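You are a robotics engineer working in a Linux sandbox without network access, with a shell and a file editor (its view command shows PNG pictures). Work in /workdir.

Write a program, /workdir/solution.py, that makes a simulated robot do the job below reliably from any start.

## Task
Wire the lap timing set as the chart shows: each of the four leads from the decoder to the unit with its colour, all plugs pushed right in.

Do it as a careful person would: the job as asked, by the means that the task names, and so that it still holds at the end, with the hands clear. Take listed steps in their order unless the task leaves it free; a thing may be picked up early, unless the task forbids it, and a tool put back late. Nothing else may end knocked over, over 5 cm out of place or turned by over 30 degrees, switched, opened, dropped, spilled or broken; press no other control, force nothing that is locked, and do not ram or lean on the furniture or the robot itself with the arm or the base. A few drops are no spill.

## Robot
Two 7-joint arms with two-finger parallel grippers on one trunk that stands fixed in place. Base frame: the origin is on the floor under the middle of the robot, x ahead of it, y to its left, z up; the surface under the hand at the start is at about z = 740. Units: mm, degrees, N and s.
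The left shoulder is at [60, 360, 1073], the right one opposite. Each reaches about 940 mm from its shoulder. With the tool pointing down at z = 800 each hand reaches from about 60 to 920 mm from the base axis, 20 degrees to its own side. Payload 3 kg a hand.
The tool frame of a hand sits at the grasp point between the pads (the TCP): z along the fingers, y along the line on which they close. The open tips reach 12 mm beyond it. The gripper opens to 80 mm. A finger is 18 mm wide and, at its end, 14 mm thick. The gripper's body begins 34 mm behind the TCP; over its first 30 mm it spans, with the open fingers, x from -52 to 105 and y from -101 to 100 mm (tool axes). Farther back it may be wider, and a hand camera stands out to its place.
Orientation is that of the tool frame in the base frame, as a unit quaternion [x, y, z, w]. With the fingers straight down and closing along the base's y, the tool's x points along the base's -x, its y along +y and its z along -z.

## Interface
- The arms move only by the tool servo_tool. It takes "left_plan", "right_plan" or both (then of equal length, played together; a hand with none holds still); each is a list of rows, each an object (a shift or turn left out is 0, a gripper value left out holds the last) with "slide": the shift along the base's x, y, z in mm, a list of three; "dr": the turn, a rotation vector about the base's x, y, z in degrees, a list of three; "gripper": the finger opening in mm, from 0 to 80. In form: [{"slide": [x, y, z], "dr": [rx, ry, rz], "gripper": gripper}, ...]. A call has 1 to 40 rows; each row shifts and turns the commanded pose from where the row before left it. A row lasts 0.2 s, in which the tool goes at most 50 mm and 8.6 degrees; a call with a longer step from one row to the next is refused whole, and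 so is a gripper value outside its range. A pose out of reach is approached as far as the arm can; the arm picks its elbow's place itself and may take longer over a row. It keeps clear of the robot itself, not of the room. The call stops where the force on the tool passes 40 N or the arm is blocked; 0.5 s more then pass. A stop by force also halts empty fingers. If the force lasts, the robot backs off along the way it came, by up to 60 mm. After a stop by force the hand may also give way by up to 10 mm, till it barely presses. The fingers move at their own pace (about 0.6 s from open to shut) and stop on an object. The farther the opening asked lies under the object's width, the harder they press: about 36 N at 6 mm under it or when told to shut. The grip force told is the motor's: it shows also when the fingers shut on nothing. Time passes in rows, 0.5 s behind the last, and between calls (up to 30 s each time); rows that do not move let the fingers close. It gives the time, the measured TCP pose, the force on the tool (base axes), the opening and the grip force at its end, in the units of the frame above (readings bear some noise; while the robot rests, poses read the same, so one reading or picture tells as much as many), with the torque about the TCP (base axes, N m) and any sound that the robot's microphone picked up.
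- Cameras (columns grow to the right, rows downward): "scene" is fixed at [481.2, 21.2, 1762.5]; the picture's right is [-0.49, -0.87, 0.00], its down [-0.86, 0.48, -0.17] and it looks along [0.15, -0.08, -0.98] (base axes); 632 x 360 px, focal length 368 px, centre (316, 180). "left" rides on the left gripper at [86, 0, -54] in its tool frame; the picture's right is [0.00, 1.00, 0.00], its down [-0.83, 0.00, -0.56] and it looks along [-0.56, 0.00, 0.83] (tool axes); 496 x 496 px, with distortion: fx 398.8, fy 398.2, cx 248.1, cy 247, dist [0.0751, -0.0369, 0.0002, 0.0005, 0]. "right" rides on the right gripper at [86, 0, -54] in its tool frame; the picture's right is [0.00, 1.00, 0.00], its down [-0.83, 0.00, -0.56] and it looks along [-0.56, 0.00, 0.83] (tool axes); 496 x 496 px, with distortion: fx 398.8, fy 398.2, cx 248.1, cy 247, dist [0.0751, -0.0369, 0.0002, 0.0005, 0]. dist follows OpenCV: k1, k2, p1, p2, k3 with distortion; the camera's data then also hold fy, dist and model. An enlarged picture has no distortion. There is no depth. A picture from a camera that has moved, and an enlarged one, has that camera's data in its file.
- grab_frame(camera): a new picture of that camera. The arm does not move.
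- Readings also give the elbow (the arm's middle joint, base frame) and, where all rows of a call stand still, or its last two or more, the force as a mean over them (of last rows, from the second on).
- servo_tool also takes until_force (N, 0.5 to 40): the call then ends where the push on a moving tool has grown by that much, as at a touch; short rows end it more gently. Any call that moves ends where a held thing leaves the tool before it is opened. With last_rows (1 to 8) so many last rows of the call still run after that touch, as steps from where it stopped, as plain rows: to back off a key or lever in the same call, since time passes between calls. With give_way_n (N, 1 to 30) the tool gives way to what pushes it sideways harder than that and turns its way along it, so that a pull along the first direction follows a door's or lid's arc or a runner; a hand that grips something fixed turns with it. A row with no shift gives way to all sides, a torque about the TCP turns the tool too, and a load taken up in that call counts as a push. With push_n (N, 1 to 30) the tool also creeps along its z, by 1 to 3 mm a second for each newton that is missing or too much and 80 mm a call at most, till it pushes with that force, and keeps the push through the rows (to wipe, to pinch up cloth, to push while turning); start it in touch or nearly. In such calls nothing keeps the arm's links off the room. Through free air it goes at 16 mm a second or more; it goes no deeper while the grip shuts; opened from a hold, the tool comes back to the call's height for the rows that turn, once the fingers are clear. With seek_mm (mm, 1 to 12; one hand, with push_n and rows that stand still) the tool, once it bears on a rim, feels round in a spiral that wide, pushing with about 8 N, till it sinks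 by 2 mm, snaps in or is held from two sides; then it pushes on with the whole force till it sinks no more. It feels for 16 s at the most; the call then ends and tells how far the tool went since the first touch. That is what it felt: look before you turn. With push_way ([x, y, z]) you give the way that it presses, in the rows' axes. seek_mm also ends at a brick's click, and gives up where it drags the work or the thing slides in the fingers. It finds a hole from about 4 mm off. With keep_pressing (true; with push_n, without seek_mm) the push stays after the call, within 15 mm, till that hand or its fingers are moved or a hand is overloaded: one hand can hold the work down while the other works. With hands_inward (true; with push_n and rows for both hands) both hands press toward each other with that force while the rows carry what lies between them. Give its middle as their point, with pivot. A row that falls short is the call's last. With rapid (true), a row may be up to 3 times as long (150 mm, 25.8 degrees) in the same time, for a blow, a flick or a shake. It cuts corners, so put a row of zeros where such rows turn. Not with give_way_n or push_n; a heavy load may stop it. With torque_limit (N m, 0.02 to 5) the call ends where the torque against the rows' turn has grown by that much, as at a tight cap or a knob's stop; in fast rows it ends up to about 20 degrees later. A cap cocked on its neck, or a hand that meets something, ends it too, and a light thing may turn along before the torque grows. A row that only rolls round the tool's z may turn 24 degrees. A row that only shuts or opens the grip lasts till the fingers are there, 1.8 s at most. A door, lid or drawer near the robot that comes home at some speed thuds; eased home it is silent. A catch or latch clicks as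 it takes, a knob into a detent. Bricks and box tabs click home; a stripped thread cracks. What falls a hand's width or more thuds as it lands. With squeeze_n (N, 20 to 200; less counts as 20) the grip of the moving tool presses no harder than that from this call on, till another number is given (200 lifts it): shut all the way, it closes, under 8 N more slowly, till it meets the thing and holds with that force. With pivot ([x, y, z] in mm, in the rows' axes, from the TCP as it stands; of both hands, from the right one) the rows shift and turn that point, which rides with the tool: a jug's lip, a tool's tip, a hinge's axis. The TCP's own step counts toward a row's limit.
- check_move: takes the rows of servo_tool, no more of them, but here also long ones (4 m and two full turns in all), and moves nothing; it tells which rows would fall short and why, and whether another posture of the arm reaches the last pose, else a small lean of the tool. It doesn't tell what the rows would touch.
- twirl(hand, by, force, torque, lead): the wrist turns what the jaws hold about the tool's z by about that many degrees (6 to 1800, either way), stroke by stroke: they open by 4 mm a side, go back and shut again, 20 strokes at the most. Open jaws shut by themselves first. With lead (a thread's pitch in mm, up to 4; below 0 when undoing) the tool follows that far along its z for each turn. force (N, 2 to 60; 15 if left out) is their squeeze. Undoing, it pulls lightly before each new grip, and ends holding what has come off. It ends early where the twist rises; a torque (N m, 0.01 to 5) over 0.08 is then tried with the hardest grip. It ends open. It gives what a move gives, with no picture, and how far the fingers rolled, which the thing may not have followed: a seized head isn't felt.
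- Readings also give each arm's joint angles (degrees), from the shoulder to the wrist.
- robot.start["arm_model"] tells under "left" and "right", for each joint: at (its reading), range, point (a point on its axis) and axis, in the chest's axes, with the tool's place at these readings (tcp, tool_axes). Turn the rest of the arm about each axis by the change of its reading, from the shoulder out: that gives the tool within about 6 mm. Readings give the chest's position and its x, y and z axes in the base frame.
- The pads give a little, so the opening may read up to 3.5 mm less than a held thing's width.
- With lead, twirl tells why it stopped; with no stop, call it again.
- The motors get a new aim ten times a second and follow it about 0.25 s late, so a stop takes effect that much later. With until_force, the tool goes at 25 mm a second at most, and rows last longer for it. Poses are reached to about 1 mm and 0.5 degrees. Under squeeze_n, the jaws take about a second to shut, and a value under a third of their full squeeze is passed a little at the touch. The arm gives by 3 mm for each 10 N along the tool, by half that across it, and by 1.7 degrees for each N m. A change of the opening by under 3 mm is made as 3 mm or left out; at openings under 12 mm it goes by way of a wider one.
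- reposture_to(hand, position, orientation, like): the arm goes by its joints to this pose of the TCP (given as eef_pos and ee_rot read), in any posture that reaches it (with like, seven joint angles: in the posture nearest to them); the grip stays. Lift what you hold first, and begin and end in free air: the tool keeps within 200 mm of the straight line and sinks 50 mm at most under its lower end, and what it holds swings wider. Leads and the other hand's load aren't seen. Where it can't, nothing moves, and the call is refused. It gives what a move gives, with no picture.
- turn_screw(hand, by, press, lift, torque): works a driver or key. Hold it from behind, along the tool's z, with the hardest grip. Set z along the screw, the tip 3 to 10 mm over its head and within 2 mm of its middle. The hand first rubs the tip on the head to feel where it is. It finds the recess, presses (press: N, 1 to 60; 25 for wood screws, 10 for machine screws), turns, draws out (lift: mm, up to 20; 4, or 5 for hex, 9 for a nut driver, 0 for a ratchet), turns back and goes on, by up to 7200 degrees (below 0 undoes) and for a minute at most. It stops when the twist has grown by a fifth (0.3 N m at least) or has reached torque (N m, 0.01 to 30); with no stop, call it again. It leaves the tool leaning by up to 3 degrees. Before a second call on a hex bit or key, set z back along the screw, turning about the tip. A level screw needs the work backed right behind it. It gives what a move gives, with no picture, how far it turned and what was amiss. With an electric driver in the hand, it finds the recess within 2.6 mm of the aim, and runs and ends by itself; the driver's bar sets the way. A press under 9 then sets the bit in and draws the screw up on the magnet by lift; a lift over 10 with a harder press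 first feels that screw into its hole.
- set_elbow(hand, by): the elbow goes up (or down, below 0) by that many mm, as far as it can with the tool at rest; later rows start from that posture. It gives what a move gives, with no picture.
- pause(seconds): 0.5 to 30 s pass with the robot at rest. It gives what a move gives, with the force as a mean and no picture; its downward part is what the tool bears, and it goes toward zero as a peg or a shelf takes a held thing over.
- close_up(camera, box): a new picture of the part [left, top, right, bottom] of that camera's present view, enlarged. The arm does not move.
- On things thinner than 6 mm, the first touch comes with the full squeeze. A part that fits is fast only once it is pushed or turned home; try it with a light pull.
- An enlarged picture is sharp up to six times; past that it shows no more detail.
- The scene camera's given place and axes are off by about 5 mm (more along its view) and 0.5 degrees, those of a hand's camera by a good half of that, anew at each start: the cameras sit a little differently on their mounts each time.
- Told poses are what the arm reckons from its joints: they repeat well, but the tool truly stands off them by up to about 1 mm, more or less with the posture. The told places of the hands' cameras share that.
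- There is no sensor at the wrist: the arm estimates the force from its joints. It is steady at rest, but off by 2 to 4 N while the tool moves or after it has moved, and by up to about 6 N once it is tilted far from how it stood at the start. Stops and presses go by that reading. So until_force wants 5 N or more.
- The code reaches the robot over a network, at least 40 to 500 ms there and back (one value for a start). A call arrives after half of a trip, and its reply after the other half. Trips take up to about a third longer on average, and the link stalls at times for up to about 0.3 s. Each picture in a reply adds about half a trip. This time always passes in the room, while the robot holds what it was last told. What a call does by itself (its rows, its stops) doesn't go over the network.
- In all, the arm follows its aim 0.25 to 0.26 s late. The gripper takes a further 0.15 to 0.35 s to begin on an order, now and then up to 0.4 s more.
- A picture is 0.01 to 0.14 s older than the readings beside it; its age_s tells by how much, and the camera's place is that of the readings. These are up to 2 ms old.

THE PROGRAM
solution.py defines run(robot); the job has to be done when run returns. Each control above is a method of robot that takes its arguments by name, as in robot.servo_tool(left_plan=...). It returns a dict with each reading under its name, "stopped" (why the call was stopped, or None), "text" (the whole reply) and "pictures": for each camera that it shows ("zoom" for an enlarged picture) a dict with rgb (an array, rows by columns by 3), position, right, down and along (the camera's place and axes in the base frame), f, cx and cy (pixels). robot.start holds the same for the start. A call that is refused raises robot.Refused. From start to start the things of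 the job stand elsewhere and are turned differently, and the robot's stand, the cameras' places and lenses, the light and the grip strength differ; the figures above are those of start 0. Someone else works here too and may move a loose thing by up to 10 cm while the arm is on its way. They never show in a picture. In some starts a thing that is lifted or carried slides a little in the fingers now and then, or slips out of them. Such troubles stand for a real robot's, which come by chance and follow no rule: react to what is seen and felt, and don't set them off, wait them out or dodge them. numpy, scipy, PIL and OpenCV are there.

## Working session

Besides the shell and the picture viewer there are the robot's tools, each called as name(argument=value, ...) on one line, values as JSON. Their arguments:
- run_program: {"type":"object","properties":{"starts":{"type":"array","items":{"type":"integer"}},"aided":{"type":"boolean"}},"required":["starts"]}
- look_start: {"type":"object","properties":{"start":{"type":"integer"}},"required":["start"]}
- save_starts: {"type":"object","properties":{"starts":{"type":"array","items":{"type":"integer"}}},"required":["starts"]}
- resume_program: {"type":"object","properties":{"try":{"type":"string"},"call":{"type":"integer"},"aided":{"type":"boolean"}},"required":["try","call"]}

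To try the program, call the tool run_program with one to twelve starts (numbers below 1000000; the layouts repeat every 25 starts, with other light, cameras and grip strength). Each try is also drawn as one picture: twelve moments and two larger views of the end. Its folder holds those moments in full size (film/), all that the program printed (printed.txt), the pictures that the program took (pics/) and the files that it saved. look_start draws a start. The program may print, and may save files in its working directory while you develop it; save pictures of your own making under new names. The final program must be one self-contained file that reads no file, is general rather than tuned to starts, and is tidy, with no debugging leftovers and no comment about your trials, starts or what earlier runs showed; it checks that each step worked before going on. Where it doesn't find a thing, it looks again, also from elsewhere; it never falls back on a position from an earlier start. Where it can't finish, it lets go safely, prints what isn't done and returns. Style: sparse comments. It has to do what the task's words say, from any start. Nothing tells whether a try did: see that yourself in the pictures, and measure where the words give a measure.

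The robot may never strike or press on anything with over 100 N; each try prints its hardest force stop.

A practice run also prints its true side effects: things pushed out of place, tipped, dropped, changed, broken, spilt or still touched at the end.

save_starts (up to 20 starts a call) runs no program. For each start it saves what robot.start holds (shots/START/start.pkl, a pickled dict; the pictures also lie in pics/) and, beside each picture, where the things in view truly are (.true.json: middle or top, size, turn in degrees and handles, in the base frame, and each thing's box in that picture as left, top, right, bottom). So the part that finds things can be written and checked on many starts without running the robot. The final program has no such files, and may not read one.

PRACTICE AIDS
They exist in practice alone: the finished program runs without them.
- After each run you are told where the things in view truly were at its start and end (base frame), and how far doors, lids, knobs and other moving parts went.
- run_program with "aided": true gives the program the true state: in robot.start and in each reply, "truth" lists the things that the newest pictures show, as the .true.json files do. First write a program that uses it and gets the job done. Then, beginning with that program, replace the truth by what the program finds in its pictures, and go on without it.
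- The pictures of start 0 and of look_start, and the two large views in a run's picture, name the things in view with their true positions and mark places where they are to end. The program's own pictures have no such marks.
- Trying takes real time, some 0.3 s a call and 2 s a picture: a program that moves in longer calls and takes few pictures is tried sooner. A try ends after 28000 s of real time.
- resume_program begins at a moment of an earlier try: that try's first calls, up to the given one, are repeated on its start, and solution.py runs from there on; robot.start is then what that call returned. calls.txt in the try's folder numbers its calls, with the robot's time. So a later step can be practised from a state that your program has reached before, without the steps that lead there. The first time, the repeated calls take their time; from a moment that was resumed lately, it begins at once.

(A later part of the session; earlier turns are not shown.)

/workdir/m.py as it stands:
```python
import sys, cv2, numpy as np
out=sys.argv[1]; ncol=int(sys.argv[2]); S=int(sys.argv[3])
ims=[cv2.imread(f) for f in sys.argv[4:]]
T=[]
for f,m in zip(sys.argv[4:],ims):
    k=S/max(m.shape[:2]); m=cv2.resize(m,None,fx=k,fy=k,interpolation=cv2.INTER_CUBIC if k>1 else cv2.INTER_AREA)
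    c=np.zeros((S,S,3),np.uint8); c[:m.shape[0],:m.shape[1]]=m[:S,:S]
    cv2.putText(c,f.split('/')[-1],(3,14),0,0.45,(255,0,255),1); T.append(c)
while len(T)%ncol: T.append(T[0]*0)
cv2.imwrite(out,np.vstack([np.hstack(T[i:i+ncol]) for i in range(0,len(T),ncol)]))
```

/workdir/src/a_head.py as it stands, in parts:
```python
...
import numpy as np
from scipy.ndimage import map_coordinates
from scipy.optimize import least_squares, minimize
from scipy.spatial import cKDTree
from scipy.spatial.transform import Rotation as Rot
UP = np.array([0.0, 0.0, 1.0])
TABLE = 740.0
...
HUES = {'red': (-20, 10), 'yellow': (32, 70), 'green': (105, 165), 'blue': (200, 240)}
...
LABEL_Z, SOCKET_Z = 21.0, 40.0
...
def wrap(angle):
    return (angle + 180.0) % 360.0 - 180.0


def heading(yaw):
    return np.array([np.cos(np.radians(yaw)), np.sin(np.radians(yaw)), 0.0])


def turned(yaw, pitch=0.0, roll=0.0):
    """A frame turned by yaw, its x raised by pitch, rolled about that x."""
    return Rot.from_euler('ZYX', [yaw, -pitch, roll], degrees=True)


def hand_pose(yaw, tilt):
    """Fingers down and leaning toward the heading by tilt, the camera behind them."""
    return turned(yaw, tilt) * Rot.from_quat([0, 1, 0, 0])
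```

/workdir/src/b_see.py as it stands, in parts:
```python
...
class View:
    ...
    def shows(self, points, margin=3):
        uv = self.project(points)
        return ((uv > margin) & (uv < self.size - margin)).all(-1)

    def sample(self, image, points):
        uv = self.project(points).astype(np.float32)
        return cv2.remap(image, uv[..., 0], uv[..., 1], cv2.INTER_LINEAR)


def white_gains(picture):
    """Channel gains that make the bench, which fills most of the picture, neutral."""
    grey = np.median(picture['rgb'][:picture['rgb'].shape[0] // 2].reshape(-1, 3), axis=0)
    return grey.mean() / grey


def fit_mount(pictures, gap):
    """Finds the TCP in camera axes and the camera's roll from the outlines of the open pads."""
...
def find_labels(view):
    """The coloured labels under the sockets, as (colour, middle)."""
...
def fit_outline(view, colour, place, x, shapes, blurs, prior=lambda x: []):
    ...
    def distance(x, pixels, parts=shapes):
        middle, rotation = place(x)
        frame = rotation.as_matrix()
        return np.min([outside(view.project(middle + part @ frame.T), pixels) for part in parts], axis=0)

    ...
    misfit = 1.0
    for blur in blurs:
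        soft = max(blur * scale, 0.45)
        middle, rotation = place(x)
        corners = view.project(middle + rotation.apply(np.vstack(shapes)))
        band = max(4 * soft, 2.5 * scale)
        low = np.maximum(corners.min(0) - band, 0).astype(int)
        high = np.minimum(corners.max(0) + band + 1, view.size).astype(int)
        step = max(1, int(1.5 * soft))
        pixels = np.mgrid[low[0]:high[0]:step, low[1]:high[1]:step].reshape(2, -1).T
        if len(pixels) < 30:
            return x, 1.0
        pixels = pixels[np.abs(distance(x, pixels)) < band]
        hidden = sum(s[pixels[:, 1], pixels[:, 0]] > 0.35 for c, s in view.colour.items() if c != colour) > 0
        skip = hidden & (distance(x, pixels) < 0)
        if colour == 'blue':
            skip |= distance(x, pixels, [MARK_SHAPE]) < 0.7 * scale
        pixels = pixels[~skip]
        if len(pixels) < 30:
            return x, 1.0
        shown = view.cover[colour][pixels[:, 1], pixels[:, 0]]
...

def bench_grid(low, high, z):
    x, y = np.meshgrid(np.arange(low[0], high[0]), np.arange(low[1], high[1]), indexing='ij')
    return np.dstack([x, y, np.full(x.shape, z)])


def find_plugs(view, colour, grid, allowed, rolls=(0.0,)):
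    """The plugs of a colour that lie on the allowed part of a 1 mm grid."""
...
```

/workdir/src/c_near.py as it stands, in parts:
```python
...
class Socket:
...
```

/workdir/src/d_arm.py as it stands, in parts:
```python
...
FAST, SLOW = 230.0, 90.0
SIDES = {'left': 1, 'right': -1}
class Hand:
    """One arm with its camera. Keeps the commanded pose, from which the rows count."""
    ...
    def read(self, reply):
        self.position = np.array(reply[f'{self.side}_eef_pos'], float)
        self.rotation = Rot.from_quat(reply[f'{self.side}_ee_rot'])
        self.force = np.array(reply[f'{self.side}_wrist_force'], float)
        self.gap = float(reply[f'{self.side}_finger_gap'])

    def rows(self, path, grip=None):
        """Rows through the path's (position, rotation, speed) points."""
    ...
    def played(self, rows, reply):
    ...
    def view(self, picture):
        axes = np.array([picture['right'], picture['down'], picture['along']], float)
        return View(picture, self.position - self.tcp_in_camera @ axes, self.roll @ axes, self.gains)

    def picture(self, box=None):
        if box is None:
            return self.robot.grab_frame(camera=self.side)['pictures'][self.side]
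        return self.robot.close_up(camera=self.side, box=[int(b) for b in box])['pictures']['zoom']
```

View /workdir/v/a.png

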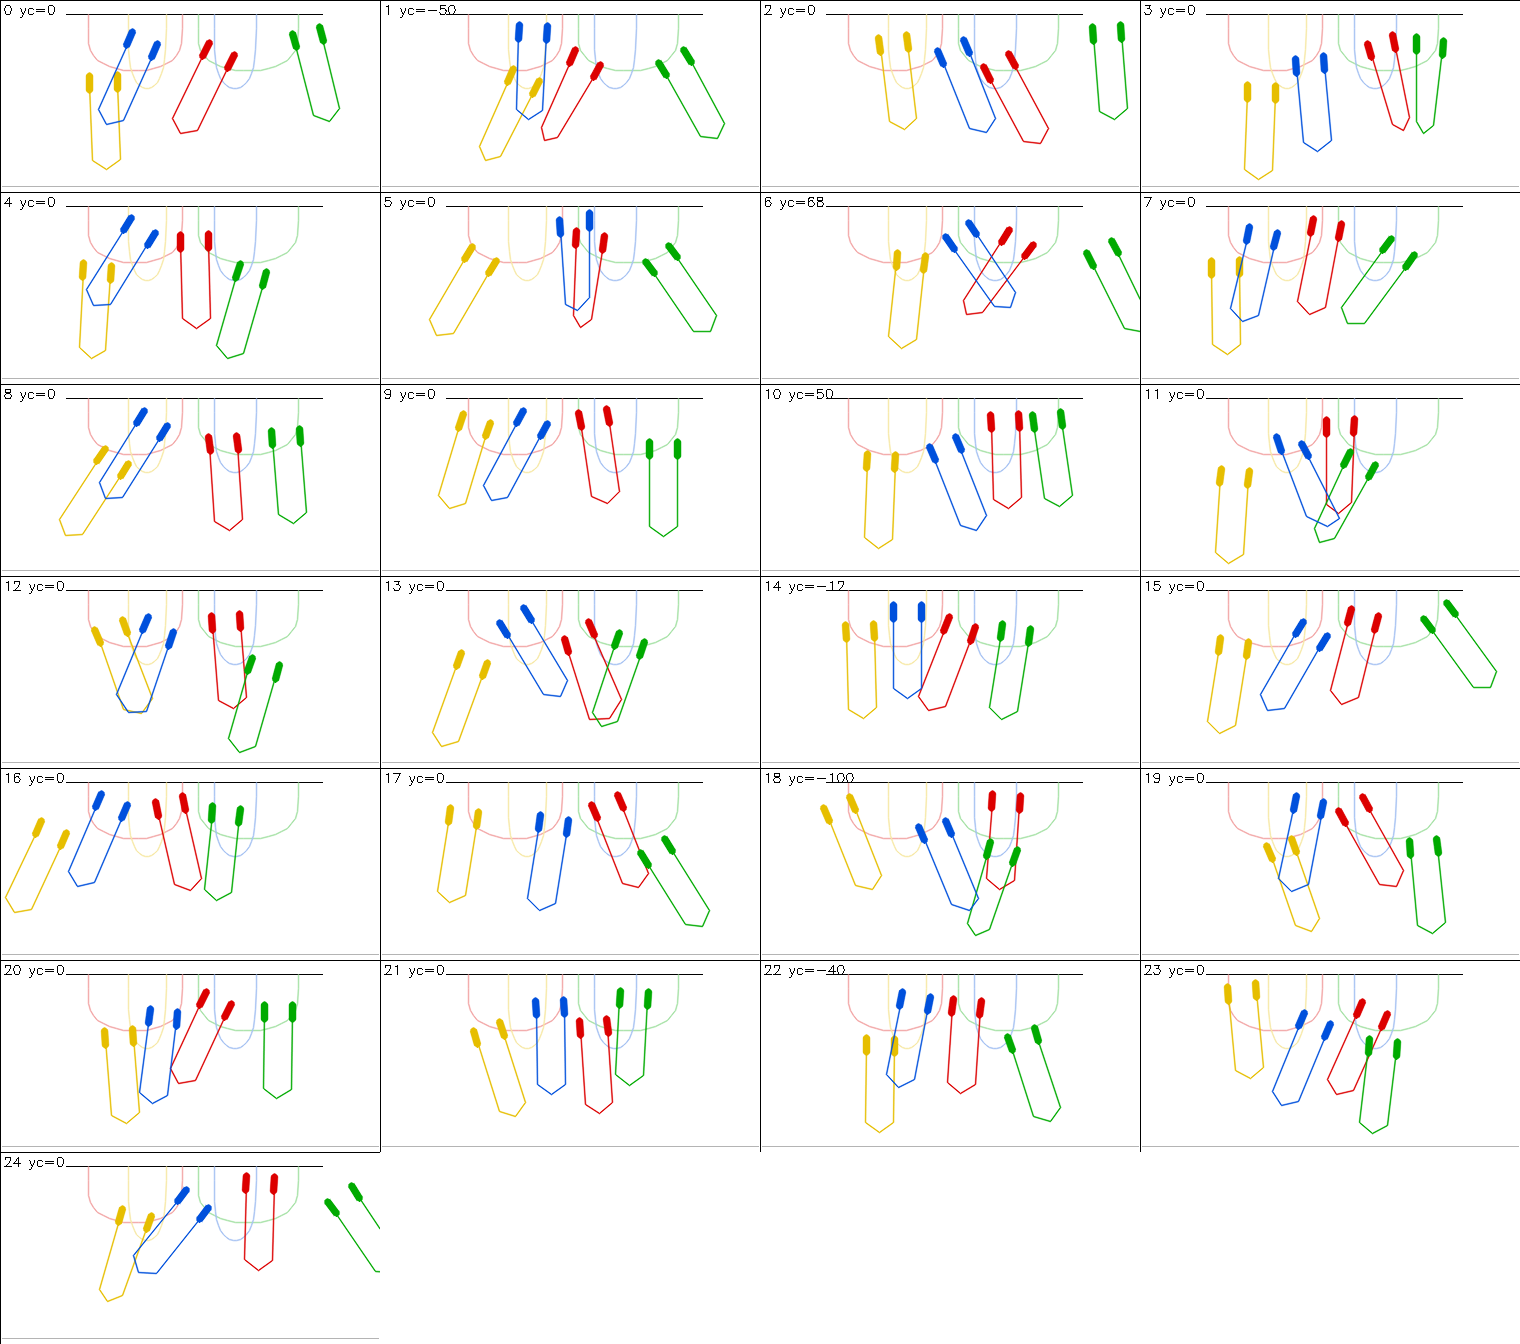

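```bash
cd /workdir; python m.py v/a.png 4 380 $(for s in 0:left 1:left 4:left 5:left 7:left 8:left 11:right 12:left 13:right 18:right 19:left 22:left; do echo shots/${s%:*}/pics/000_${s#*:}.png; done)
```

```text
(no output)
```

View /workdir/v/a.png

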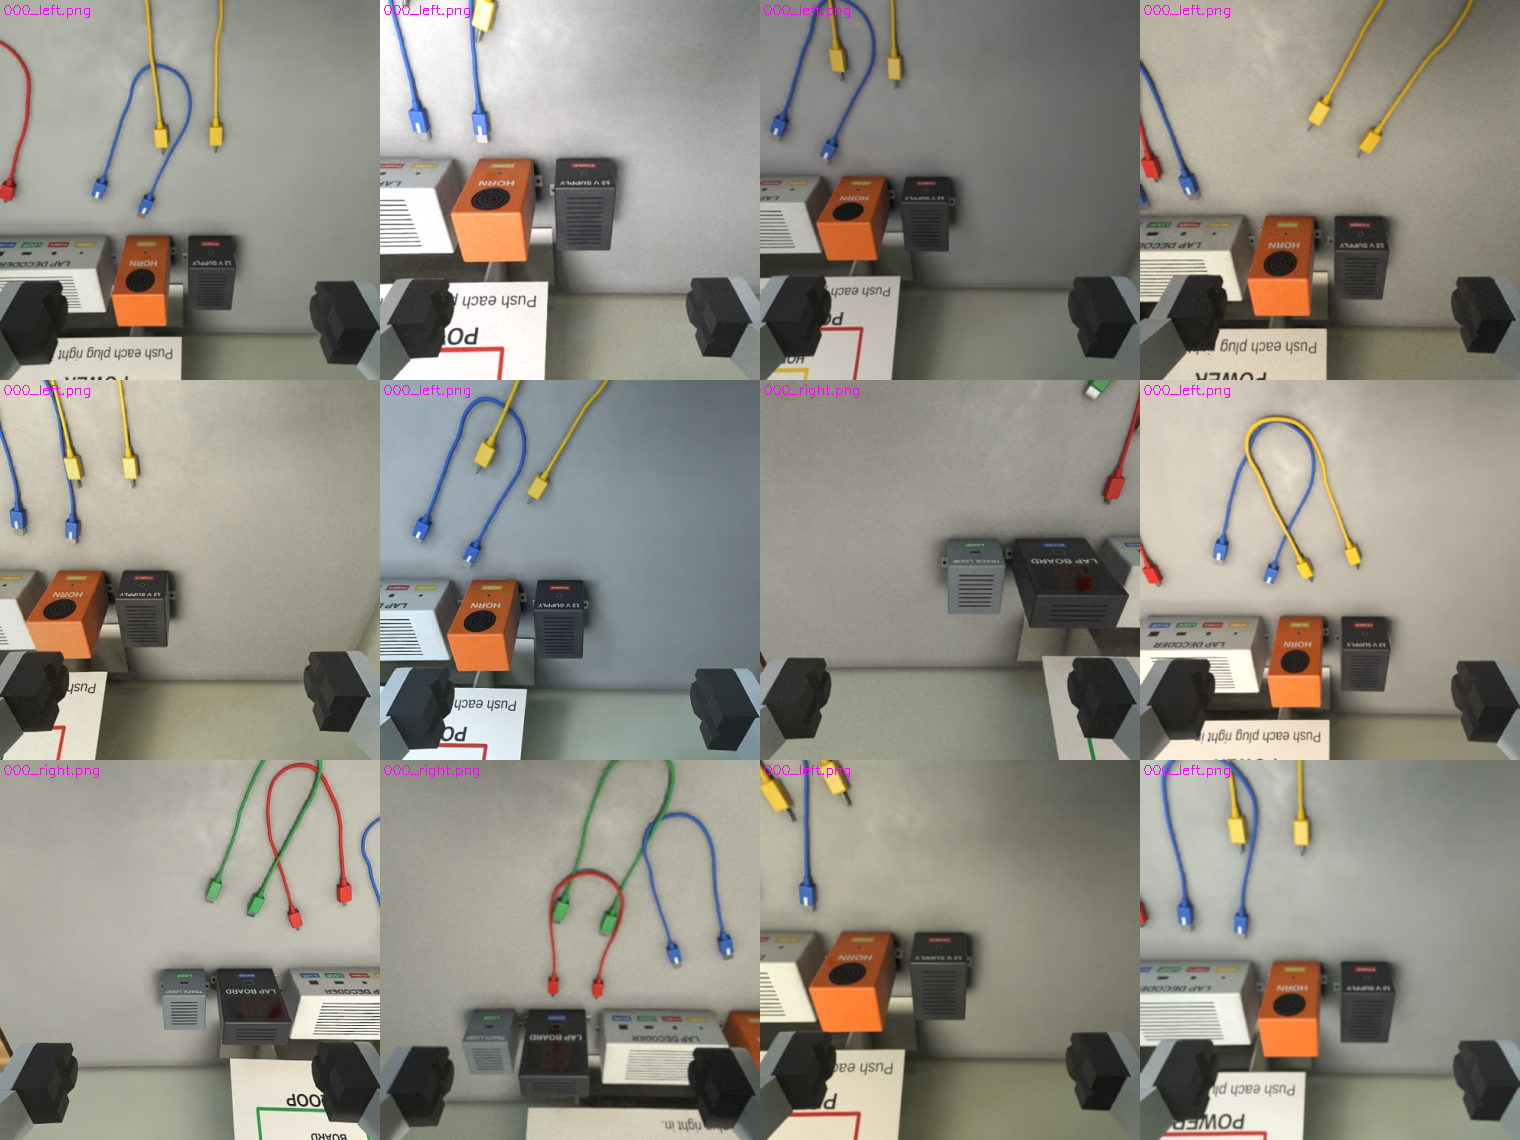

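```bash
cd /workdir; cat > src/c2_map.py <<'E'
class Map:
    """The bench from above, in cells of 2 mm: where each colour shows."""
    CELL = 2.0

    def __init__(self, views, low, high):
        self.low = np.array(low, float)
        self.grid = bench_grid(low, high, TABLE + 3, self.CELL)
        far = [np.where(v.shows(self.grid), np.abs(self.grid[..., 1] - v.position[1]), np.inf) for v in views]
        near = [np.isfinite(f) & (f <= np.min(far, axis=0) + 24) for f in far]
        self.shown = {}
        for colour in HUES:
            strength = np.max([v.sample(v.colour[colour], self.grid) * n for v, n in zip(views, near)], axis=0)
            self.shown[colour] = cv2.morphologyEx(strength, cv2.MORPH_TOPHAT, np.ones((17, 17))) > 0.16
        self.distance = {c: cv2.distanceTransform(np.uint8(~m), cv2.DIST_L2, 5) * self.CELL
                         for c, m in self.shown.items()}

    def cells(self, points):
        cells = np.round((np.asarray(points)[..., :2] - self.low) / self.CELL).astype(int)
        return tuple(np.moveaxis(np.clip(cells, 0, np.array(self.grid.shape[:2]) - 1), -1, 0))

    def room(self, points, colours=HUES):
        """How far the points lie from anything of these colours."""
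        return np.min([self.distance[c][self.cells(points)] for c in colours], axis=0)

    def trace(self, colour, start, end):
        """The cord between two places, as points 4 mm apart."""
        depth = cv2.distanceTransform(np.uint8(self.shown[colour]), cv2.DIST_L2, 3)
        crossed = cv2.dilate(np.uint8(sum(self.shown.values())), np.ones((3, 3)))
        cost = np.where(depth > 0, 1 + 0.5 / np.maximum(depth, 1), np.where(crossed, 5.0, 30.0))
        index = np.arange(cost.size).reshape(cost.shape)
        pairs = [(index[:-1], index[1:], 1.0), (index[:, :-1], index[:, 1:], 1.0),
                 (index[:-1, :-1], index[1:, 1:], 1.41), (index[:-1, 1:], index[1:, :-1], 1.41)]
        a, b = (np.concatenate([pair[k].ravel() for pair in pairs]) for k in (0, 1))
        length = np.concatenate([np.full(pair[0].size, pair[2]) for pair in pairs])
        graph = csr_matrix((length * (cost.flat[a] + cost.flat[b]), (a, b)), shape=(cost.size,) * 2)
        before = dijkstra(graph, False, index[self.cells(end)], True)[1]
        path = [index[self.cells(start)]]
        while before[path[-1]] >= 0:
            path.append(before[path[-1]])
        return resampled(gaussian_filter1d(self.grid.reshape(-1, 3)[path], 2, axis=0, mode='nearest'), 4.0)

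    def lying_on(self, colour, cord):
        """The colours that cross over this cord."""
        fine = resampled(cord, 1.0)
        hidden = self.room(fine, [colour]) > 0
        return {c for c in HUES if c != colour and (hidden & (self.room(fine, [c]) == 0)).sum() >= 2}


def resampled(line, step):
    run = np.r_[0, np.cumsum(np.linalg.norm(np.diff(line, axis=0), axis=1))]
    at = np.linspace(0, run[-1], max(2, round(run[-1] / step) + 1))
    return np.column_stack([np.interp(at, run, line[:, k]) for k in range(line.shape[1])])


E
python - <<'E'
s=open('/workdir/src/a_head.py').read()
s=s.replace("from scipy.ndimage import map_coordinates","from scipy.ndimage import gaussian_filter1d, map_coordinates")
s=s.replace("from scipy.spatial import cKDTree","from scipy.sparse import csr_matrix\nfrom scipy.sparse.csgraph import dijkstra\nfrom scipy.spatial import cKDTree")
open('/workdir/src/a_head.py','w').write(s)
s=open('/workdir/src/b_see.py').read()
s=s.replace("""def bench_grid(low, high, z):
    x, y = np.meshgrid(np.arange(low[0], high[0]), np.arange(low[1], high[1]), indexing='ij')""","""def bench_grid(low, high, z, step=1.0):
    x, y = np.mgrid[low[0]:high[0]:step, low[1]:high[1]:step]""")
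s=s.replace("""        step = max(1, int(1.5 * soft))
        pixels = np.mgrid[low[0]:high[0]:step, low[1]:high[1]:step].reshape(2, -1).T
        if len(pixels) < 30:
            return x, 1.0
""","""        if (high - low).min() < 8:
            return x, 1.0
        step = max(1, int(1.5 * soft))
        pixels = np.mgrid[low[0]:high[0]:step, low[1]:high[1]:step].reshape(2, -1).T
""")
open('/workdir/src/b_see.py','w').write(s)
E
mv src/c2_map.py src/c_map.py; mv src/c_near.py src/d_near.py; mv src/d_arm.py src/e_arm.py
cat > exp2.py <<'E'
def extra(r):
    return [l[:170] for l in r['text'].split('\n') if not l.startswith(('left_', 'right_', 'chest', 'time', 'left joints', 'right joints', 'stops so'))]
BGR={'red':(0,0,220),'yellow':(0,190,230),'green':(0,170,0),'blue':(220,80,0)}
class Exp:
    def __init__(s, robot):
        s.robot = robot; s.n = 0
        s.hands = {k: Hand(robot, k) for k in SIDES}
    def play(s, plans, **kw):
        n = max(len(r) for r in plans.values())
        for i in range(0, n, 40):
            part = {h: (r + [{}] * n)[:n][i:i + 40] for h, r in plans.items()}
            reply = s.robot.servo_tool(**{h.side + '_plan': r for h, r in part.items()}, **kw)
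            for h in s.hands.values():
                h.played(part[h], reply) if h in part else h.read(reply)
        h = next(iter(plans))
        print('  t%.1f' % reply['time'], h.side[0], h.position, 'err', np.round(h.position - h.aim[0], 1), 'F', h.force, 'g', h.gap, reply[h.side + '_joint angles'], extra(reply))
        return reply
    def go(s, h, path, grip=None, **kw):
        return s.play({h: h.rows(path, grip)}, **kw)
    def survey(s):
        s.play({h: h.rows([(np.r_[h.aim[0][:2], max(h.aim[0][2], 850)], h.aim[1], FAST), (np.array([520, s.yc + 175 * h.sign, 1120.]), hand_pose(0, -22), FAST)], 80) for h in s.hands.values()})
        views = [h.view(h.picture()) for h in s.hands.values()]
        plugs = []
        for v, h in zip(views, s.hands.values()):
            grid = bench_grid((330, s.yc - 35 if h.sign > 0 else s.yc - 480), (s.face - 3, s.yc + 480 if h.sign > 0 else s.yc + 35), 750)
            for c in HUES:
                plugs += [p for p in find_plugs(v, c, grid, v.shows(grid)) if p.middle[0] < 745 and not any(q.colour == c and np.linalg.norm(q.middle - p.middle) < 15 for q in plugs)]
        print('plugs', [(p.colour[0], *np.round(p.middle[:2]).astype(int).tolist(), int(p.yaw), round(float(p.misfit), 2)) for p in plugs])
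        s.map = m = Map(views, (290, s.yc - 480), (s.face, s.yc + 480))
        s.cords, s.on = {}, {}
        im = np.zeros(m.grid.shape, np.uint8)
        for v, h in zip(views, s.hands.values()):
            side = (m.grid[..., 1] - s.yc) * h.sign >= 0
            im[side] = np.clip(v.sample(v.rgb, m.grid), 0, 255)[side][:, ::-1]
        im = np.ascontiguousarray(im)
        im2 = np.full_like(im, 255)
        for c in HUES:
            im2[m.shown[c]] = BGR[c]
            P = sorted([p for p in plugs if p.colour == c], key=lambda p: p.misfit)[:2]
            if len(P) == 2:
                s.cords[c] = cord = m.trace(c, *[p.middle - 23 * heading(p.yaw) for p in P])
                s.on[c] = m.lying_on(c, cord)
                im2[m.cells(cord)] = 0
        print('cords', {c: (len(k) * 4 - 4, s.on[c]) for c, k in s.cords.items()})
        cv2.imwrite(f'map{s.n:02d}.png', np.hstack([im[::-1, ::-1], im2[::-1, ::-1]])); s.n += 1
        return plugs
    def setup(s):
        s.play({h: h.rows([(np.array([560, 170. * h.sign, 960]), hand_pose(0, 10), FAST)]) for h in s.hands.values()})
        labels = []
        for h in s.hands.values():
            p = h.picture()
            h.gains = white_gains(p)
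            h.tcp_in_camera, h.roll, sc = fit_mount([s.robot.start['pictures'][h.side], p], h.gap)
            print('mount', h.side, h.tcp_in_camera, sc, h.gains)
            labels += find_labels(h.view(p))
        s.sockets = []
        for c, p in labels:
            if p[0] < 800 and not any(np.linalg.norm(p[:2] - k.point[:2]) < 15 for k in s.sockets):
                s.sockets.append(Socket(c, np.r_[p[:2], TABLE + SOCKET_Z], 0, False))
        print([(k.colour, k.point) for k in s.sockets])
        s.yc = np.mean([k.point[1] for k in s.sockets]); s.face = np.mean([k.point[0] for k in s.sockets])
    def drag(s, c, lane, lift, pitch):
        cord = s.cords[c]; n = len(cord)
        tang = np.gradient(cord, axis=0); tang /= np.linalg.norm(tang, axis=1)[:, None]
        others = [k for k in HUES if k != c]
        room = s.map.room(cord, others)
        score = -np.abs(np.arange(n) - n / 2) * 4 + 3 * np.minimum(room, 20)
        i = score.argmax(); p = cord[i]
        ends = (cord[0] + cord[-1]) / 2
        axis = np.degrees(np.arctan2(*(ends - cord[n // 2])[1::-1]))
        h = s.hands['left' if p[1] + lane > 0 else 'right']; o = [x for x in s.hands.values() if x is not h][0]
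        yaw = np.degrees(np.arctan2(tang[i][1], tang[i][0]))
        yaw = min((wrap(yaw), wrap(yaw + 180)), key=lambda y: abs(wrap(y - axis + 90 * h.sign)))
        print('== drag', c, p, 'room', room[i], 'axis', axis, 'yaw', yaw, h.side)
        R = hand_pose(yaw, 0); g = np.r_[p[:2], 752.]
        s.play({h: h.rows([(g + 90 * UP, R, FAST), (g + 25 * UP, R, 150), (g + 7 * UP, R, 60)], 22), o: o.rows([(np.array([470, 430. * o.sign, 1120]), hand_pose(0, -10), FAST)])})
        s.go(h, [(g - 6 * UP, R, 25)], until_force=6)
        s.go(h, [(h.aim[0] + 0.8 * UP, R, 25)], grip=0)
        s.go(h, [])
        g = h.aim[0]
        L = 215.
        fwd = L - np.sqrt(L * L - lift * lift)
        def pose(ax, pt):
            return turned(ax, -pt) * turned(axis).inv() * R
        end = np.array([315, lane, g[2] + 3])
        s.go(h, [(g + lift * UP + fwd * 0.7 * heading(axis), pose(axis, pitch), 120), (end + lift * UP + fwd * heading(0) * 1.2, pose(0, pitch), 150)])
        o.picture() if False else s.robot.grab_frame(camera='scene')
        s.go(h, [(end + 0.6 * lift * UP + 0.4 * fwd * heading(0), pose(0, 0.6 * pitch), 120), (end, pose(0, 0), 120)])
        s.go(h, [], grip=25)

def run(robot):
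    np.set_printoptions(precision=1, suppress=True, linewidth=200)
    e = Exp(robot); e.setup()
    todo = ['yellow', 'green', 'blue', 'red']
    lanes = {'yellow': 270, 'blue': 90, 'red': -90, 'green': -270}
    while todo:
        e.survey()
        c = min(todo, key=lambda c: len(e.on.get(c, 'xxxx')))
        todo.remove(c)
        if c in e.cords:
            e.drag(c, e.yc + lanes[c], 150, 35)
    e.survey()
E
cat src/[a-e]_*.py exp2.py > solution.py; python -c "import ast;ast.parse(open('solution.py').read())"
```

```text
(no output)
```

run_program(starts=[0,5,12,18], aided=true)

```text
start 0: the program crashed; ended at 13 s after 9 calls; force stops 1, the hardest at 40 N; side effects: timing yellow lead is still touched; picture: runs/009_start0/film.png
truly, at the start (base frame, mm): red lead middle [557.0, -21.0, 743.0]; red plug middle [674.0, -39.0, 746.0], turned -116.0 degrees; red plug middle [644.0, -102.0, 746.0], turned -116.0 degrees; yellow lead middle [475.0, 211.0, 744.0]; yellow plug middle [589.0, 251.0, 746.0], turned -88.0 degrees; yellow plug middle [592.0, 181.0, 747.0], turned -88.0 degrees; blue lead middle [581.0, 167.0, 743.0]; blue plug middle [700.0, 152.0, 746.0], turned -114.0 degrees; blue plug middle [672.0, 89.0, 746.0], turned -114.0 degrees; green lead middle [595.0, -323.0, 743.0]; green plug middle [696.0, -262.0, 746.0], turned -76.0 degrees; green plug middle [713.0, -329.0, 746.0], turned -76.0 degrees; wiring chart middle [950.0, -5.0, 926.0], turned -90.0 degrees
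truly, at the end (base frame, mm): red lead middle [557.0, -21.0, 743.0]; red plug middle [674.0, -39.0, 746.0], turned -116.0 degrees; red plug middle [644.0, -102.0, 746.0], turned -116.0 degrees; yellow lead middle [473.0, 211.0, 744.0]; yellow plug middle [587.0, 251.0, 746.0], turned -88.0 degrees; yellow plug middle [590.0, 181.0, 747.0], turned -87.0 degrees; blue lead middle [581.0, 167.0, 743.0]; blue plug middle [700.0, 152.0, 746.0], turned -114.0 degrees; blue plug middle [672.0, 89.0, 746.0], turned -114.0 degrees; green lead middle [595.0, -323.0, 743.0]; green plug middle [696.0, -262.0, 746.0], turned -76.0 degrees; green plug middle [713.0, -329.0, 746.0], turned -76.0 degrees
0.2 0.7] g 80.1 [11.5, 3.2, 9.8, 135.4, -7.8, 32.6, 27.5] []
mount left [-0.6 40.1 89.8] 0.49630545411760885 [1. 1. 1.]
mount right [-0.5 42.9 98. ] 0.5793206077917493 [1. 1. 1.]
[('red', array([766.7,  12.8, 780. ])), ('red', array([766.9, 248.6, 780. ])), ('yellow', array([767. , 148.2, 780. ])), ('yellow', array([767.8,  52.5, 780. ])), ('green', array([767.5, -28. , 780. ])), ('green', array([ 766.4, -276.4,  780. ])), ('blue', array([766.1, -65.5, 780. ])), ('blue', array([ 766.3, -170.9,  780. ]))]
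  t4.2 l [ 519.4  165.3 1120.1] err [-0.6  0.2  0.1] F [0.3 0.4 1.3] g 80.1 [10.5, 2.7, 9.7, 105.6, 6.7, 92.2, 19.0] []
plugs [('r', 674, -41, -27, 0.04), ('y', 587, 250, 2, 0.05), ('y', 590, 180, 1, 0.08), ('b', 699, 152, -23, 0.03), ('b', 670, 88, -24, 0.04), ('r', 644, -103, -24, 0.04), ('g', 714, -331, 12, 0.04), ('g', 697, -263, 13, 0.04)]
cords {'red': (376, set()), 'yellow': (376, set()), 'green': (372, set()), 'blue': (372, {'yellow'})}
== drag yellow [400.  204.4 743. ] room 107.54419 axis 3.031309820352011 yaw -90.538979623463 left
  t10.1 l [400.1 204.6 758.4] err [ 0.1  0.2 -0.6] F [ 0.8 -0.9  1.2] g 22.0 [19.5, 19.4, 2.4, 157.2, -10.9, 3.6, -58.1] []
  t11.3 l [399.9 204.6 752.6] err [0. 0. 0.] F [ 1.5 -0.4  1. ] g 22.0 [20.1, 20.6, 1.7, 156.9, -11.2, 2.7, -57.9] ['stopped in row 3 (left hand): the force on the tool passed its limit at 40 N (the readings are from after the stop); the commanded pose is now the measured one']
  t12.9 l [400.  204.7 753.5] err [0.1 0.1 0.1] F [ 0.6 -1.2  2.4] g 2.9 [20.0, 20.4, 1.9, 157.0, -11.1, 2.8, -57.9] []
Traceback (most recent call last):
  File "solution.py", line 559, in run
    e.drag(c, e.yc + lanes[c], 150, 35)
    ~~~~~~^^^^^^^^^^^^^^^^^^^^^^^^^^^^^
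  File "solution.py", line 537, in drag
    s.go(h, [])
    ~~~~^^^^^^^
  File "solution.py", line 477, in go
    return s.play({h: h.rows(path, grip)}, **kw)
           ~~~~~~^^^^^^^^^^^^^^^^^^^^^^^^^^^^^^^
  File "solution.py", line 474, in play
    print('  t%.1f' % reply['time'], h.side[0], h.position, 'err', np.round(h.position - h.aim[0], 1), 'F', h.force, 'g', h.gap, reply[h.side + '_joint angles'], extra(reply))
                      ^^^^^
UnboundLocalError: cannot access local variable 'reply' where it is not associated with a value

start 5: the program crashed; ended at 14 s after 9 calls; force stops 1, the hardest at 40 N; side effects: none; picture: runs/009_start5/film.png
truly, at the start (base frame, mm): red lead middle [563.0, -31.0, 743.0]; red plug middle [682.0, -15.0, 746.0], turned -92.0 degrees; red plug middle [669.0, -83.0, 746.0], turned -99.0 degrees; yellow lead middle [528.0, 284.0, 743.0]; yellow plug middle [645.0, 256.0, 746.0], turned -120.0 degrees; yellow plug middle [610.0, 196.0, 746.0], turned -120.0 degrees; blue lead middle [603.0, -23.0, 744.0]; blue plug middle [709.0, 24.0, 746.0], turned -86.0 degrees; blue plug middle [726.0, -48.0, 746.0], turned -90.0 degrees; green lead middle [536.0, -295.0, 743.0]; green plug middle [609.0, -202.0, 746.0], turned -56.0 degrees; green plug middle [649.0, -259.0, 746.0], turned -56.0 degrees
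truly, at the end (base frame, mm): red lead middle [563.0, -31.0, 743.0]; red plug middle [682.0, -15.0, 746.0], turned -92.0 degrees; red plug middle [669.0, -83.0, 746.0], turned -99.0 degrees; yellow lead middle [525.0, 287.0, 743.0]; yellow plug middle [643.0, 258.0, 746.0], turned -120.0 degrees; yellow plug middle [606.0, 198.0, 746.0], turned -121.0 degrees; blue lead middle [603.0, -23.0, 744.0]; blue plug middle [709.0, 24.0, 746.0], turned -86.0 degrees; blue plug middle [726.0, -48.0, 746.0], turned -90.0 degrees; green lead middle [536.0, -295.0, 743.0]; green plug middle [609.0, -202.0, 746.0], turned -56.0 degrees; green plug middle [649.0, -259.0, 746.0], turned -56.0 degrees
[0.9 1.  1.1]
[('red', array([762.7,  17.4, 780. ])), ('red', array([761.5, 251.2, 780. ])), ('yellow', array([762.8, 151.5, 780. ])), ('yellow', array([762.6,  57.3, 780. ])), ('green', array([762.7, -22.2, 780. ])), ('green', array([ 765.6, -275.5,  780. ])), ('blue', array([765.8, -65.3, 780. ])), ('blue', array([ 765.7, -170.5,  780. ]))]
  t4.3 l [ 519.5  167.9 1120.3] err [-0.5 -0.1  0.3] F [-1.9  2.  -2.2] g 80.1 [11.1, 2.6, 8.7, 105.7, 7.0, 92.3, 18.7] []
plugs [('r', 680, -12, -3, 0.05), ('y', 641, 260, -29, 0.06), ('y', 606, 199, -29, 0.05), ('b', 704, 27, 2, 0.06), ('r', 668, -83, -7, 0.04), ('g', 648, -260, 33, 0.04), ('g', 609, -202, 33, 0.03), ('b', 724, -48, 1, 0.05)]
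cords {'red': (376, {'blue'}), 'yellow': (372, set()), 'green': (372, set()), 'blue': (372, set())}
== drag yellow [460.4 324.9 743. ] room 319.45117 axis -30.24810543281195 yaw -129.87348182799695 left
  t10.8 l [460.8 324.6 758.9] err [ 0.4 -0.3 -0.1] F [-0.1  2.  -1.2] g 21.8 [4.2, 21.0, 0.6, 152.8, -0.5, 6.1, -124.7] []
  t12.3 l [461.2 324.5 752.1] err [ 0.8 -0.4  0. ] F [-0.5  1.1 -1.4] g 21.8 [4.3, 22.4, 0.5, 152.3, -0.9, 5.2, -124.4] ["stopped in row 3 (left hand): the force on the tool changed by as much as was asked; the commanded pose now lies on the row's line, as far along as the tool got"]
  t13.5 l [459.5 325.5 753.2] err [0. 0. 0.] F [-0.1  1.9 -1.6] g 16.0 [4.2, 22.1, 0.4, 152.6, -0.9, 5.3, -124.5] ['stopped in row 1 (left hand): the force on the tool passed its limit at 40 N (the readings are from after the stop); the commanded pose is now the measured one']
Traceback (most recent call last):
  File "solution.py", line 559, in run
    e.drag(c, e.yc + lanes[c], 150, 35)
    ~~~~~~^^^^^^^^^^^^^^^^^^^^^^^^^^^^^
  File "solution.py", line 537, in drag
    s.go(h, [])
    ~~~~^^^^^^^
  File "solution.py", line 477, in go
    return s.play({h: h.rows(path, grip)}, **kw)
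           ~~~~~~^^^^^^^^^^^^^^^^^^^^^^^^^^^^^^^
  File "solution.py", line 474, in play
    print('  t%.1f' % reply['time'], h.side[0], h.position, 'err', np.round(h.position - h.aim[0], 1), 'F', h.force, 'g', h.gap, reply[h.side + '_joint angles'], extra(reply))
                      ^^^^^
UnboundLocalError: cannot access local variable 'reply' where it is not associated with a value

start 12: the program crashed; ended at 11 s after 9 calls; force stops 0; side effects: timing yellow lead is still touched; timing blue lead is still touched; picture: runs/009_start12/film.png
truly, at the start (base frame, mm): red lead middle [569.0, -95.0, 743.0]; red plug middle [679.0, -55.0, 746.0], turned -85.0 degrees; red plug middle [685.0, -125.0, 746.0], turned -85.0 degrees; yellow lead middle [549.0, 156.0, 745.0]; yellow plug middle [646.0, 230.0, 746.0], turned -70.0 degrees; yellow plug middle [670.0, 162.0, 747.0], turned -69.0 degrees; blue lead middle [555.0, 126.0, 743.0]; blue plug middle [679.0, 112.0, 746.0], turned -112.0 degrees; blue plug middle [640.0, 48.0, 746.0], turned -109.0 degrees; green lead middle [457.0, -152.0, 743.0]; green plug middle [576.0, -149.0, 746.0], turned -106.0 degrees; green plug middle [557.0, -217.0, 746.0], turned -106.0 degrees
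truly, at the end (base frame, mm): red lead middle [569.0, -95.0, 743.0]; red plug middle [679.0, -55.0, 746.0], turned -85.0 degrees; red plug middle [685.0, -125.0, 746.0], turned -85.0 degrees; yellow lead middle [544.0, 157.0, 745.0]; yellow plug middle [642.0, 228.0, 746.0], turned -71.0 degrees; yellow plug middle [663.0, 161.0, 747.0], turned -73.0 degrees; blue lead middle [545.0, 126.0, 743.0]; blue plug middle [672.0, 115.0, 746.0], turned -111.0 degrees; blue plug middle [631.0, 51.0, 746.0], turned -105.0 degrees; green lead middle [457.0, -152.0, 743.0]; green plug middle [576.0, -149.0, 746.0], turned -106.0 degrees; green plug middle [557.0, -217.0, 746.0], turned -106.0 degrees
.2 [13.8, 3.0, 7.4, 135.7, -7.4, 32.2, 27.0] []
mount left [ 1.2 40.5 92.4] 0.4960326543737817 [0.9 1.  1.1]
mount right [ 0.6 39.7 98.9] 0.5283357137834089 [0.9 1.  1.1]
[('red', array([763.7,  18.3, 780. ])), ('red', array([762.6, 252.2, 780. ])), ('yellow', array([762.9, 152.1, 780. ])), ('yellow', array([763. ,  58.4, 780. ])), ('green', array([764.3, -21.6, 780. ])), ('green', array([ 764.9, -272.8,  780. ])), ('blue', array([765.5, -63.1, 780. ])), ('blue', array([ 765.1, -168.2,  780. ]))]
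  t3.5 l [ 519.5  169.1 1120. ] err [-0.5 -0.3  0. ] F [-0.7 -0.5 -0.6] g 80.2 [12.6, 2.5, 7.2, 105.8, 6.8, 92.2, 18.8] []
plugs [('y', 640, 233, 21, 0.08), ('y', 664, 166, 20, 0.07), ('b', 635, 53, -19, 0.04), ('b', 674, 117, -21, 0.04), ('r', 679, -51, 7, 0.04), ('r', 686, -122, 5, 0.04), ('g', 576, -146, -15, 0.04), ('g', 557, -214, -15, 0.03)]
cords {'red': (376, set()), 'yellow': (376, set()), 'green': (372, set()), 'blue': (368, {'yellow'})}
== drag yellow [474.  140.8 743. ] room 8.4 axis 20.395389104530192 yaw -89.53878900141711 left
  t8.3 l [473.7 140.9 758.6] err [-0.3  0.1 -0.4] F [-0.8  0.6 -0.3] g 22.4 [17.9, 26.4, 7.6, 140.5, -13.3, 13.9, -52.0] []
  t9.6 l [473.3 140.7 752. ] err [-0.7 -0.1  0. ] F [-0.2  0.6  0.9] g 22.4 [18.3, 27.5, 7.0, 140.2, -13.8, 13.1, -51.5] ["stopped in row 3 (left hand): the force on the tool changed by as much as was asked; the commanded pose now lies on the row's line, as far along as the tool got"]
  t11.0 l [473.2 140.5 753. ] err [-0.8 -0.3  0.2] F [0.2 0.1 0. ] g 3.4 [18.3, 27.3, 7.1, 140.2, -13.7, 13.2, -51.6] []
Traceback (most recent call last):
  File "solution.py", line 559, in run
    e.drag(c, e.yc + lanes[c], 150, 35)
    ~~~~~~^^^^^^^^^^^^^^^^^^^^^^^^^^^^^
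  File "solution.py", line 537, in drag
    s.go(h, [])
    ~~~~^^^^^^^
  File "solution.py", line 477, in go
    return s.play({h: h.rows(path, grip)}, **kw)
           ~~~~~~^^^^^^^^^^^^^^^^^^^^^^^^^^^^^^^
  File "solution.py", line 474, in play
    print('  t%.1f' % reply['time'], h.side[0], h.position, 'err', np.round(h.position - h.aim[0], 1), 'F', h.force, 'g', h.gap, reply[h.side + '_joint angles'], extra(reply))
                      ^^^^^
UnboundLocalError: cannot access local variable 'reply' where it is not associated with a value

start 18: the program crashed; ended at 13 s after 9 calls; force stops 0; side effects: timing yellow lead is still touched; picture: runs/009_start18/film.png
truly, at the start (base frame, mm): red lead middle [600.0, -229.0, 745.0]; red plug middle [714.0, -205.0, 746.0], turned -94.0 degrees; red plug middle [709.0, -274.0, 746.0], turned -94.0 degrees; yellow lead middle [588.0, 131.0, 743.0]; yellow plug middle [682.0, 207.0, 746.0], turned -68.0 degrees; yellow plug middle [708.0, 142.0, 746.0], turned -68.0 degrees; blue lead middle [535.0, -108.0, 744.0]; blue plug middle [633.0, -30.0, 746.0], turned -67.0 degrees; blue plug middle [649.0, -98.0, 746.0], turned -67.0 degrees; green lead middle [478.0, -193.0, 744.0]; green plug middle [595.0, -196.0, 746.0], turned -106.0 degrees; green plug middle [576.0, -261.0, 746.0], turned -109.0 degrees; wiring chart middle [950.0, -105.0, 926.0], turned -90.0 degrees
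truly, at the end (base frame, mm): red lead middle [600.0, -229.0, 745.0]; red plug middle [714.0, -205.0, 746.0], turned -94.0 degrees; red plug middle [709.0, -274.0, 746.0], turned -94.0 degrees; yellow lead middle [585.0, 129.0, 743.0]; yellow plug middle [681.0, 207.0, 746.0], turned -68.0 degrees; yellow plug middle [702.0, 140.0, 746.0], turned -65.0 degrees; blue lead middle [535.0, -108.0, 744.0]; blue plug middle [633.0, -30.0, 746.0], turned -67.0 degrees; blue plug middle [649.0, -98.0, 746.0], turned -67.0 degrees; green lead middle [478.0, -193.0, 744.0]; green plug middle [595.0, -196.0, 746.0], turned -106.0 degrees; green plug middle [576.0, -261.0, 746.0], turned -109.0 degrees
9.9 [17.1, 3.1, 4.2, 135.4, -7.1, 32.6, 27.1] []
mount left [ 2.2 41.6 92.2] 0.5291724911754909 [1. 1. 1.]
mount right [ 0.4 42.9 93.3] 0.4800680176029227 [1.  1.  1.1]
[('red', array([762.8, 149.5, 780. ])), ('yellow', array([762.7,  50.1, 780. ])), ('red', array([765.2, -84.5, 780. ])), ('yellow', array([764.7, -44.5, 780. ])), ('green', array([ 765. , -124.5,  780. ])), ('green', array([ 765.9, -374.6,  780. ])), ('blue', array([ 764.6, -164.7,  780. ])), ('blue', array([ 766.3, -269.7,  780. ]))]
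  t4.9 l [ 520.1   67.1 1120.3] err [ 0.1 -0.   0.3] F [-0.6  0.6  0. ] g 79.9 [20.2, 10.5, 9.0, 95.9, 9.0, 93.3, 28.4] []
plugs [('y', 704, 140, 22, 0.07), ('y', 678, 205, 21, 0.06), ('b', 646, -100, 21, 0.04), ('b', 630, -32, 21, 0.04), ('r', 708, -274, -3, 0.04), ('r', 713, -204, -2, 0.04), ('g', 594, -196, -14, 0.04), ('g', 575, -260, -18, 0.04)]
cords {'red': (372, set()), 'yellow': (376, set()), 'green': (96, set()), 'blue': (368, {'green'})}
== drag yellow [516.6  99.8 743. ] room 161.78297 axis 22.66228910800536 yaw -77.60679303738905 left
  t10.4 l [517.   99.7 758.6] err [ 0.4 -0.1 -0.4] F [0.7 0.3 0.9] g 21.6 [18.9, 31.6, 9.0, 129.3, -14.1, 20.1, -38.0] []
  t11.9 l [517.1 100.  752.5] err [0.5 0.2 0. ] F [0.2 1.6 3. ] g 21.6 [19.2, 32.5, 8.6, 129.0, -14.4, 19.5, -37.7] ["stopped in row 3 (left hand): the force on the tool changed by as much as was asked; the commanded pose now lies on the row's line, as far along as the tool got"]
  t13.2 l [517.1 100.  753.6] err [0.5 0.2 0.3] F [0.8 1.3 1.2] g 2.5 [19.1, 32.4, 8.7, 129.0, -14.4, 19.6, -37.7] []
Traceback (most recent call last):
  File "solution.py", line 559, in run
    e.drag(c, e.yc + lanes[c], 150, 35)
    ~~~~~~^^^^^^^^^^^^^^^^^^^^^^^^^^^^^
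  File "solution.py", line 537, in drag
    s.go(h, [])
    ~~~~^^^^^^^
  File "solution.py", line 477, in go
    return s.play({h: h.rows(path, grip)}, **kw)
           ~~~~~~^^^^^^^^^^^^^^^^^^^^^^^^^^^^^^^
  File "solution.py", line 474, in play
    print('  t%.1f' % reply['time'], h.side[0], h.position, 'err', np.round(h.position - h.aim[0], 1), 'F', h.force, 'g', h.gap, reply[h.side + '_joint angles'], extra(reply))
                      ^^^^^
UnboundLocalError: cannot access local variable 'reply' where it is not associated with a value
```

```bash
cd /workdir; python - <<'E'
s=open('exp2.py').read()
s="""import builtins
_log = open('log.txt', 'w')
def print(*a):
    builtins.print(*a, file=_log, flush=True)
"""+s
s=s.replace("""        s.go(h, [(g - 6 * UP, R, 25)], until_force=6)
        s.go(h, [(h.aim[0] + 0.8 * UP, R, 25)], grip=0)
        s.go(h, [])
""","""        s.go(h, [(g + (0.8 + h.aim[0][2] - h.position[2]) * UP, R, 12)], until_force=6)
        s.go(h, [], grip=0)
""")
open('exp2.py','w').write(s)
E
cat src/[a-e]_*.py exp2.py > solution.py
```

```text
(no output)
```

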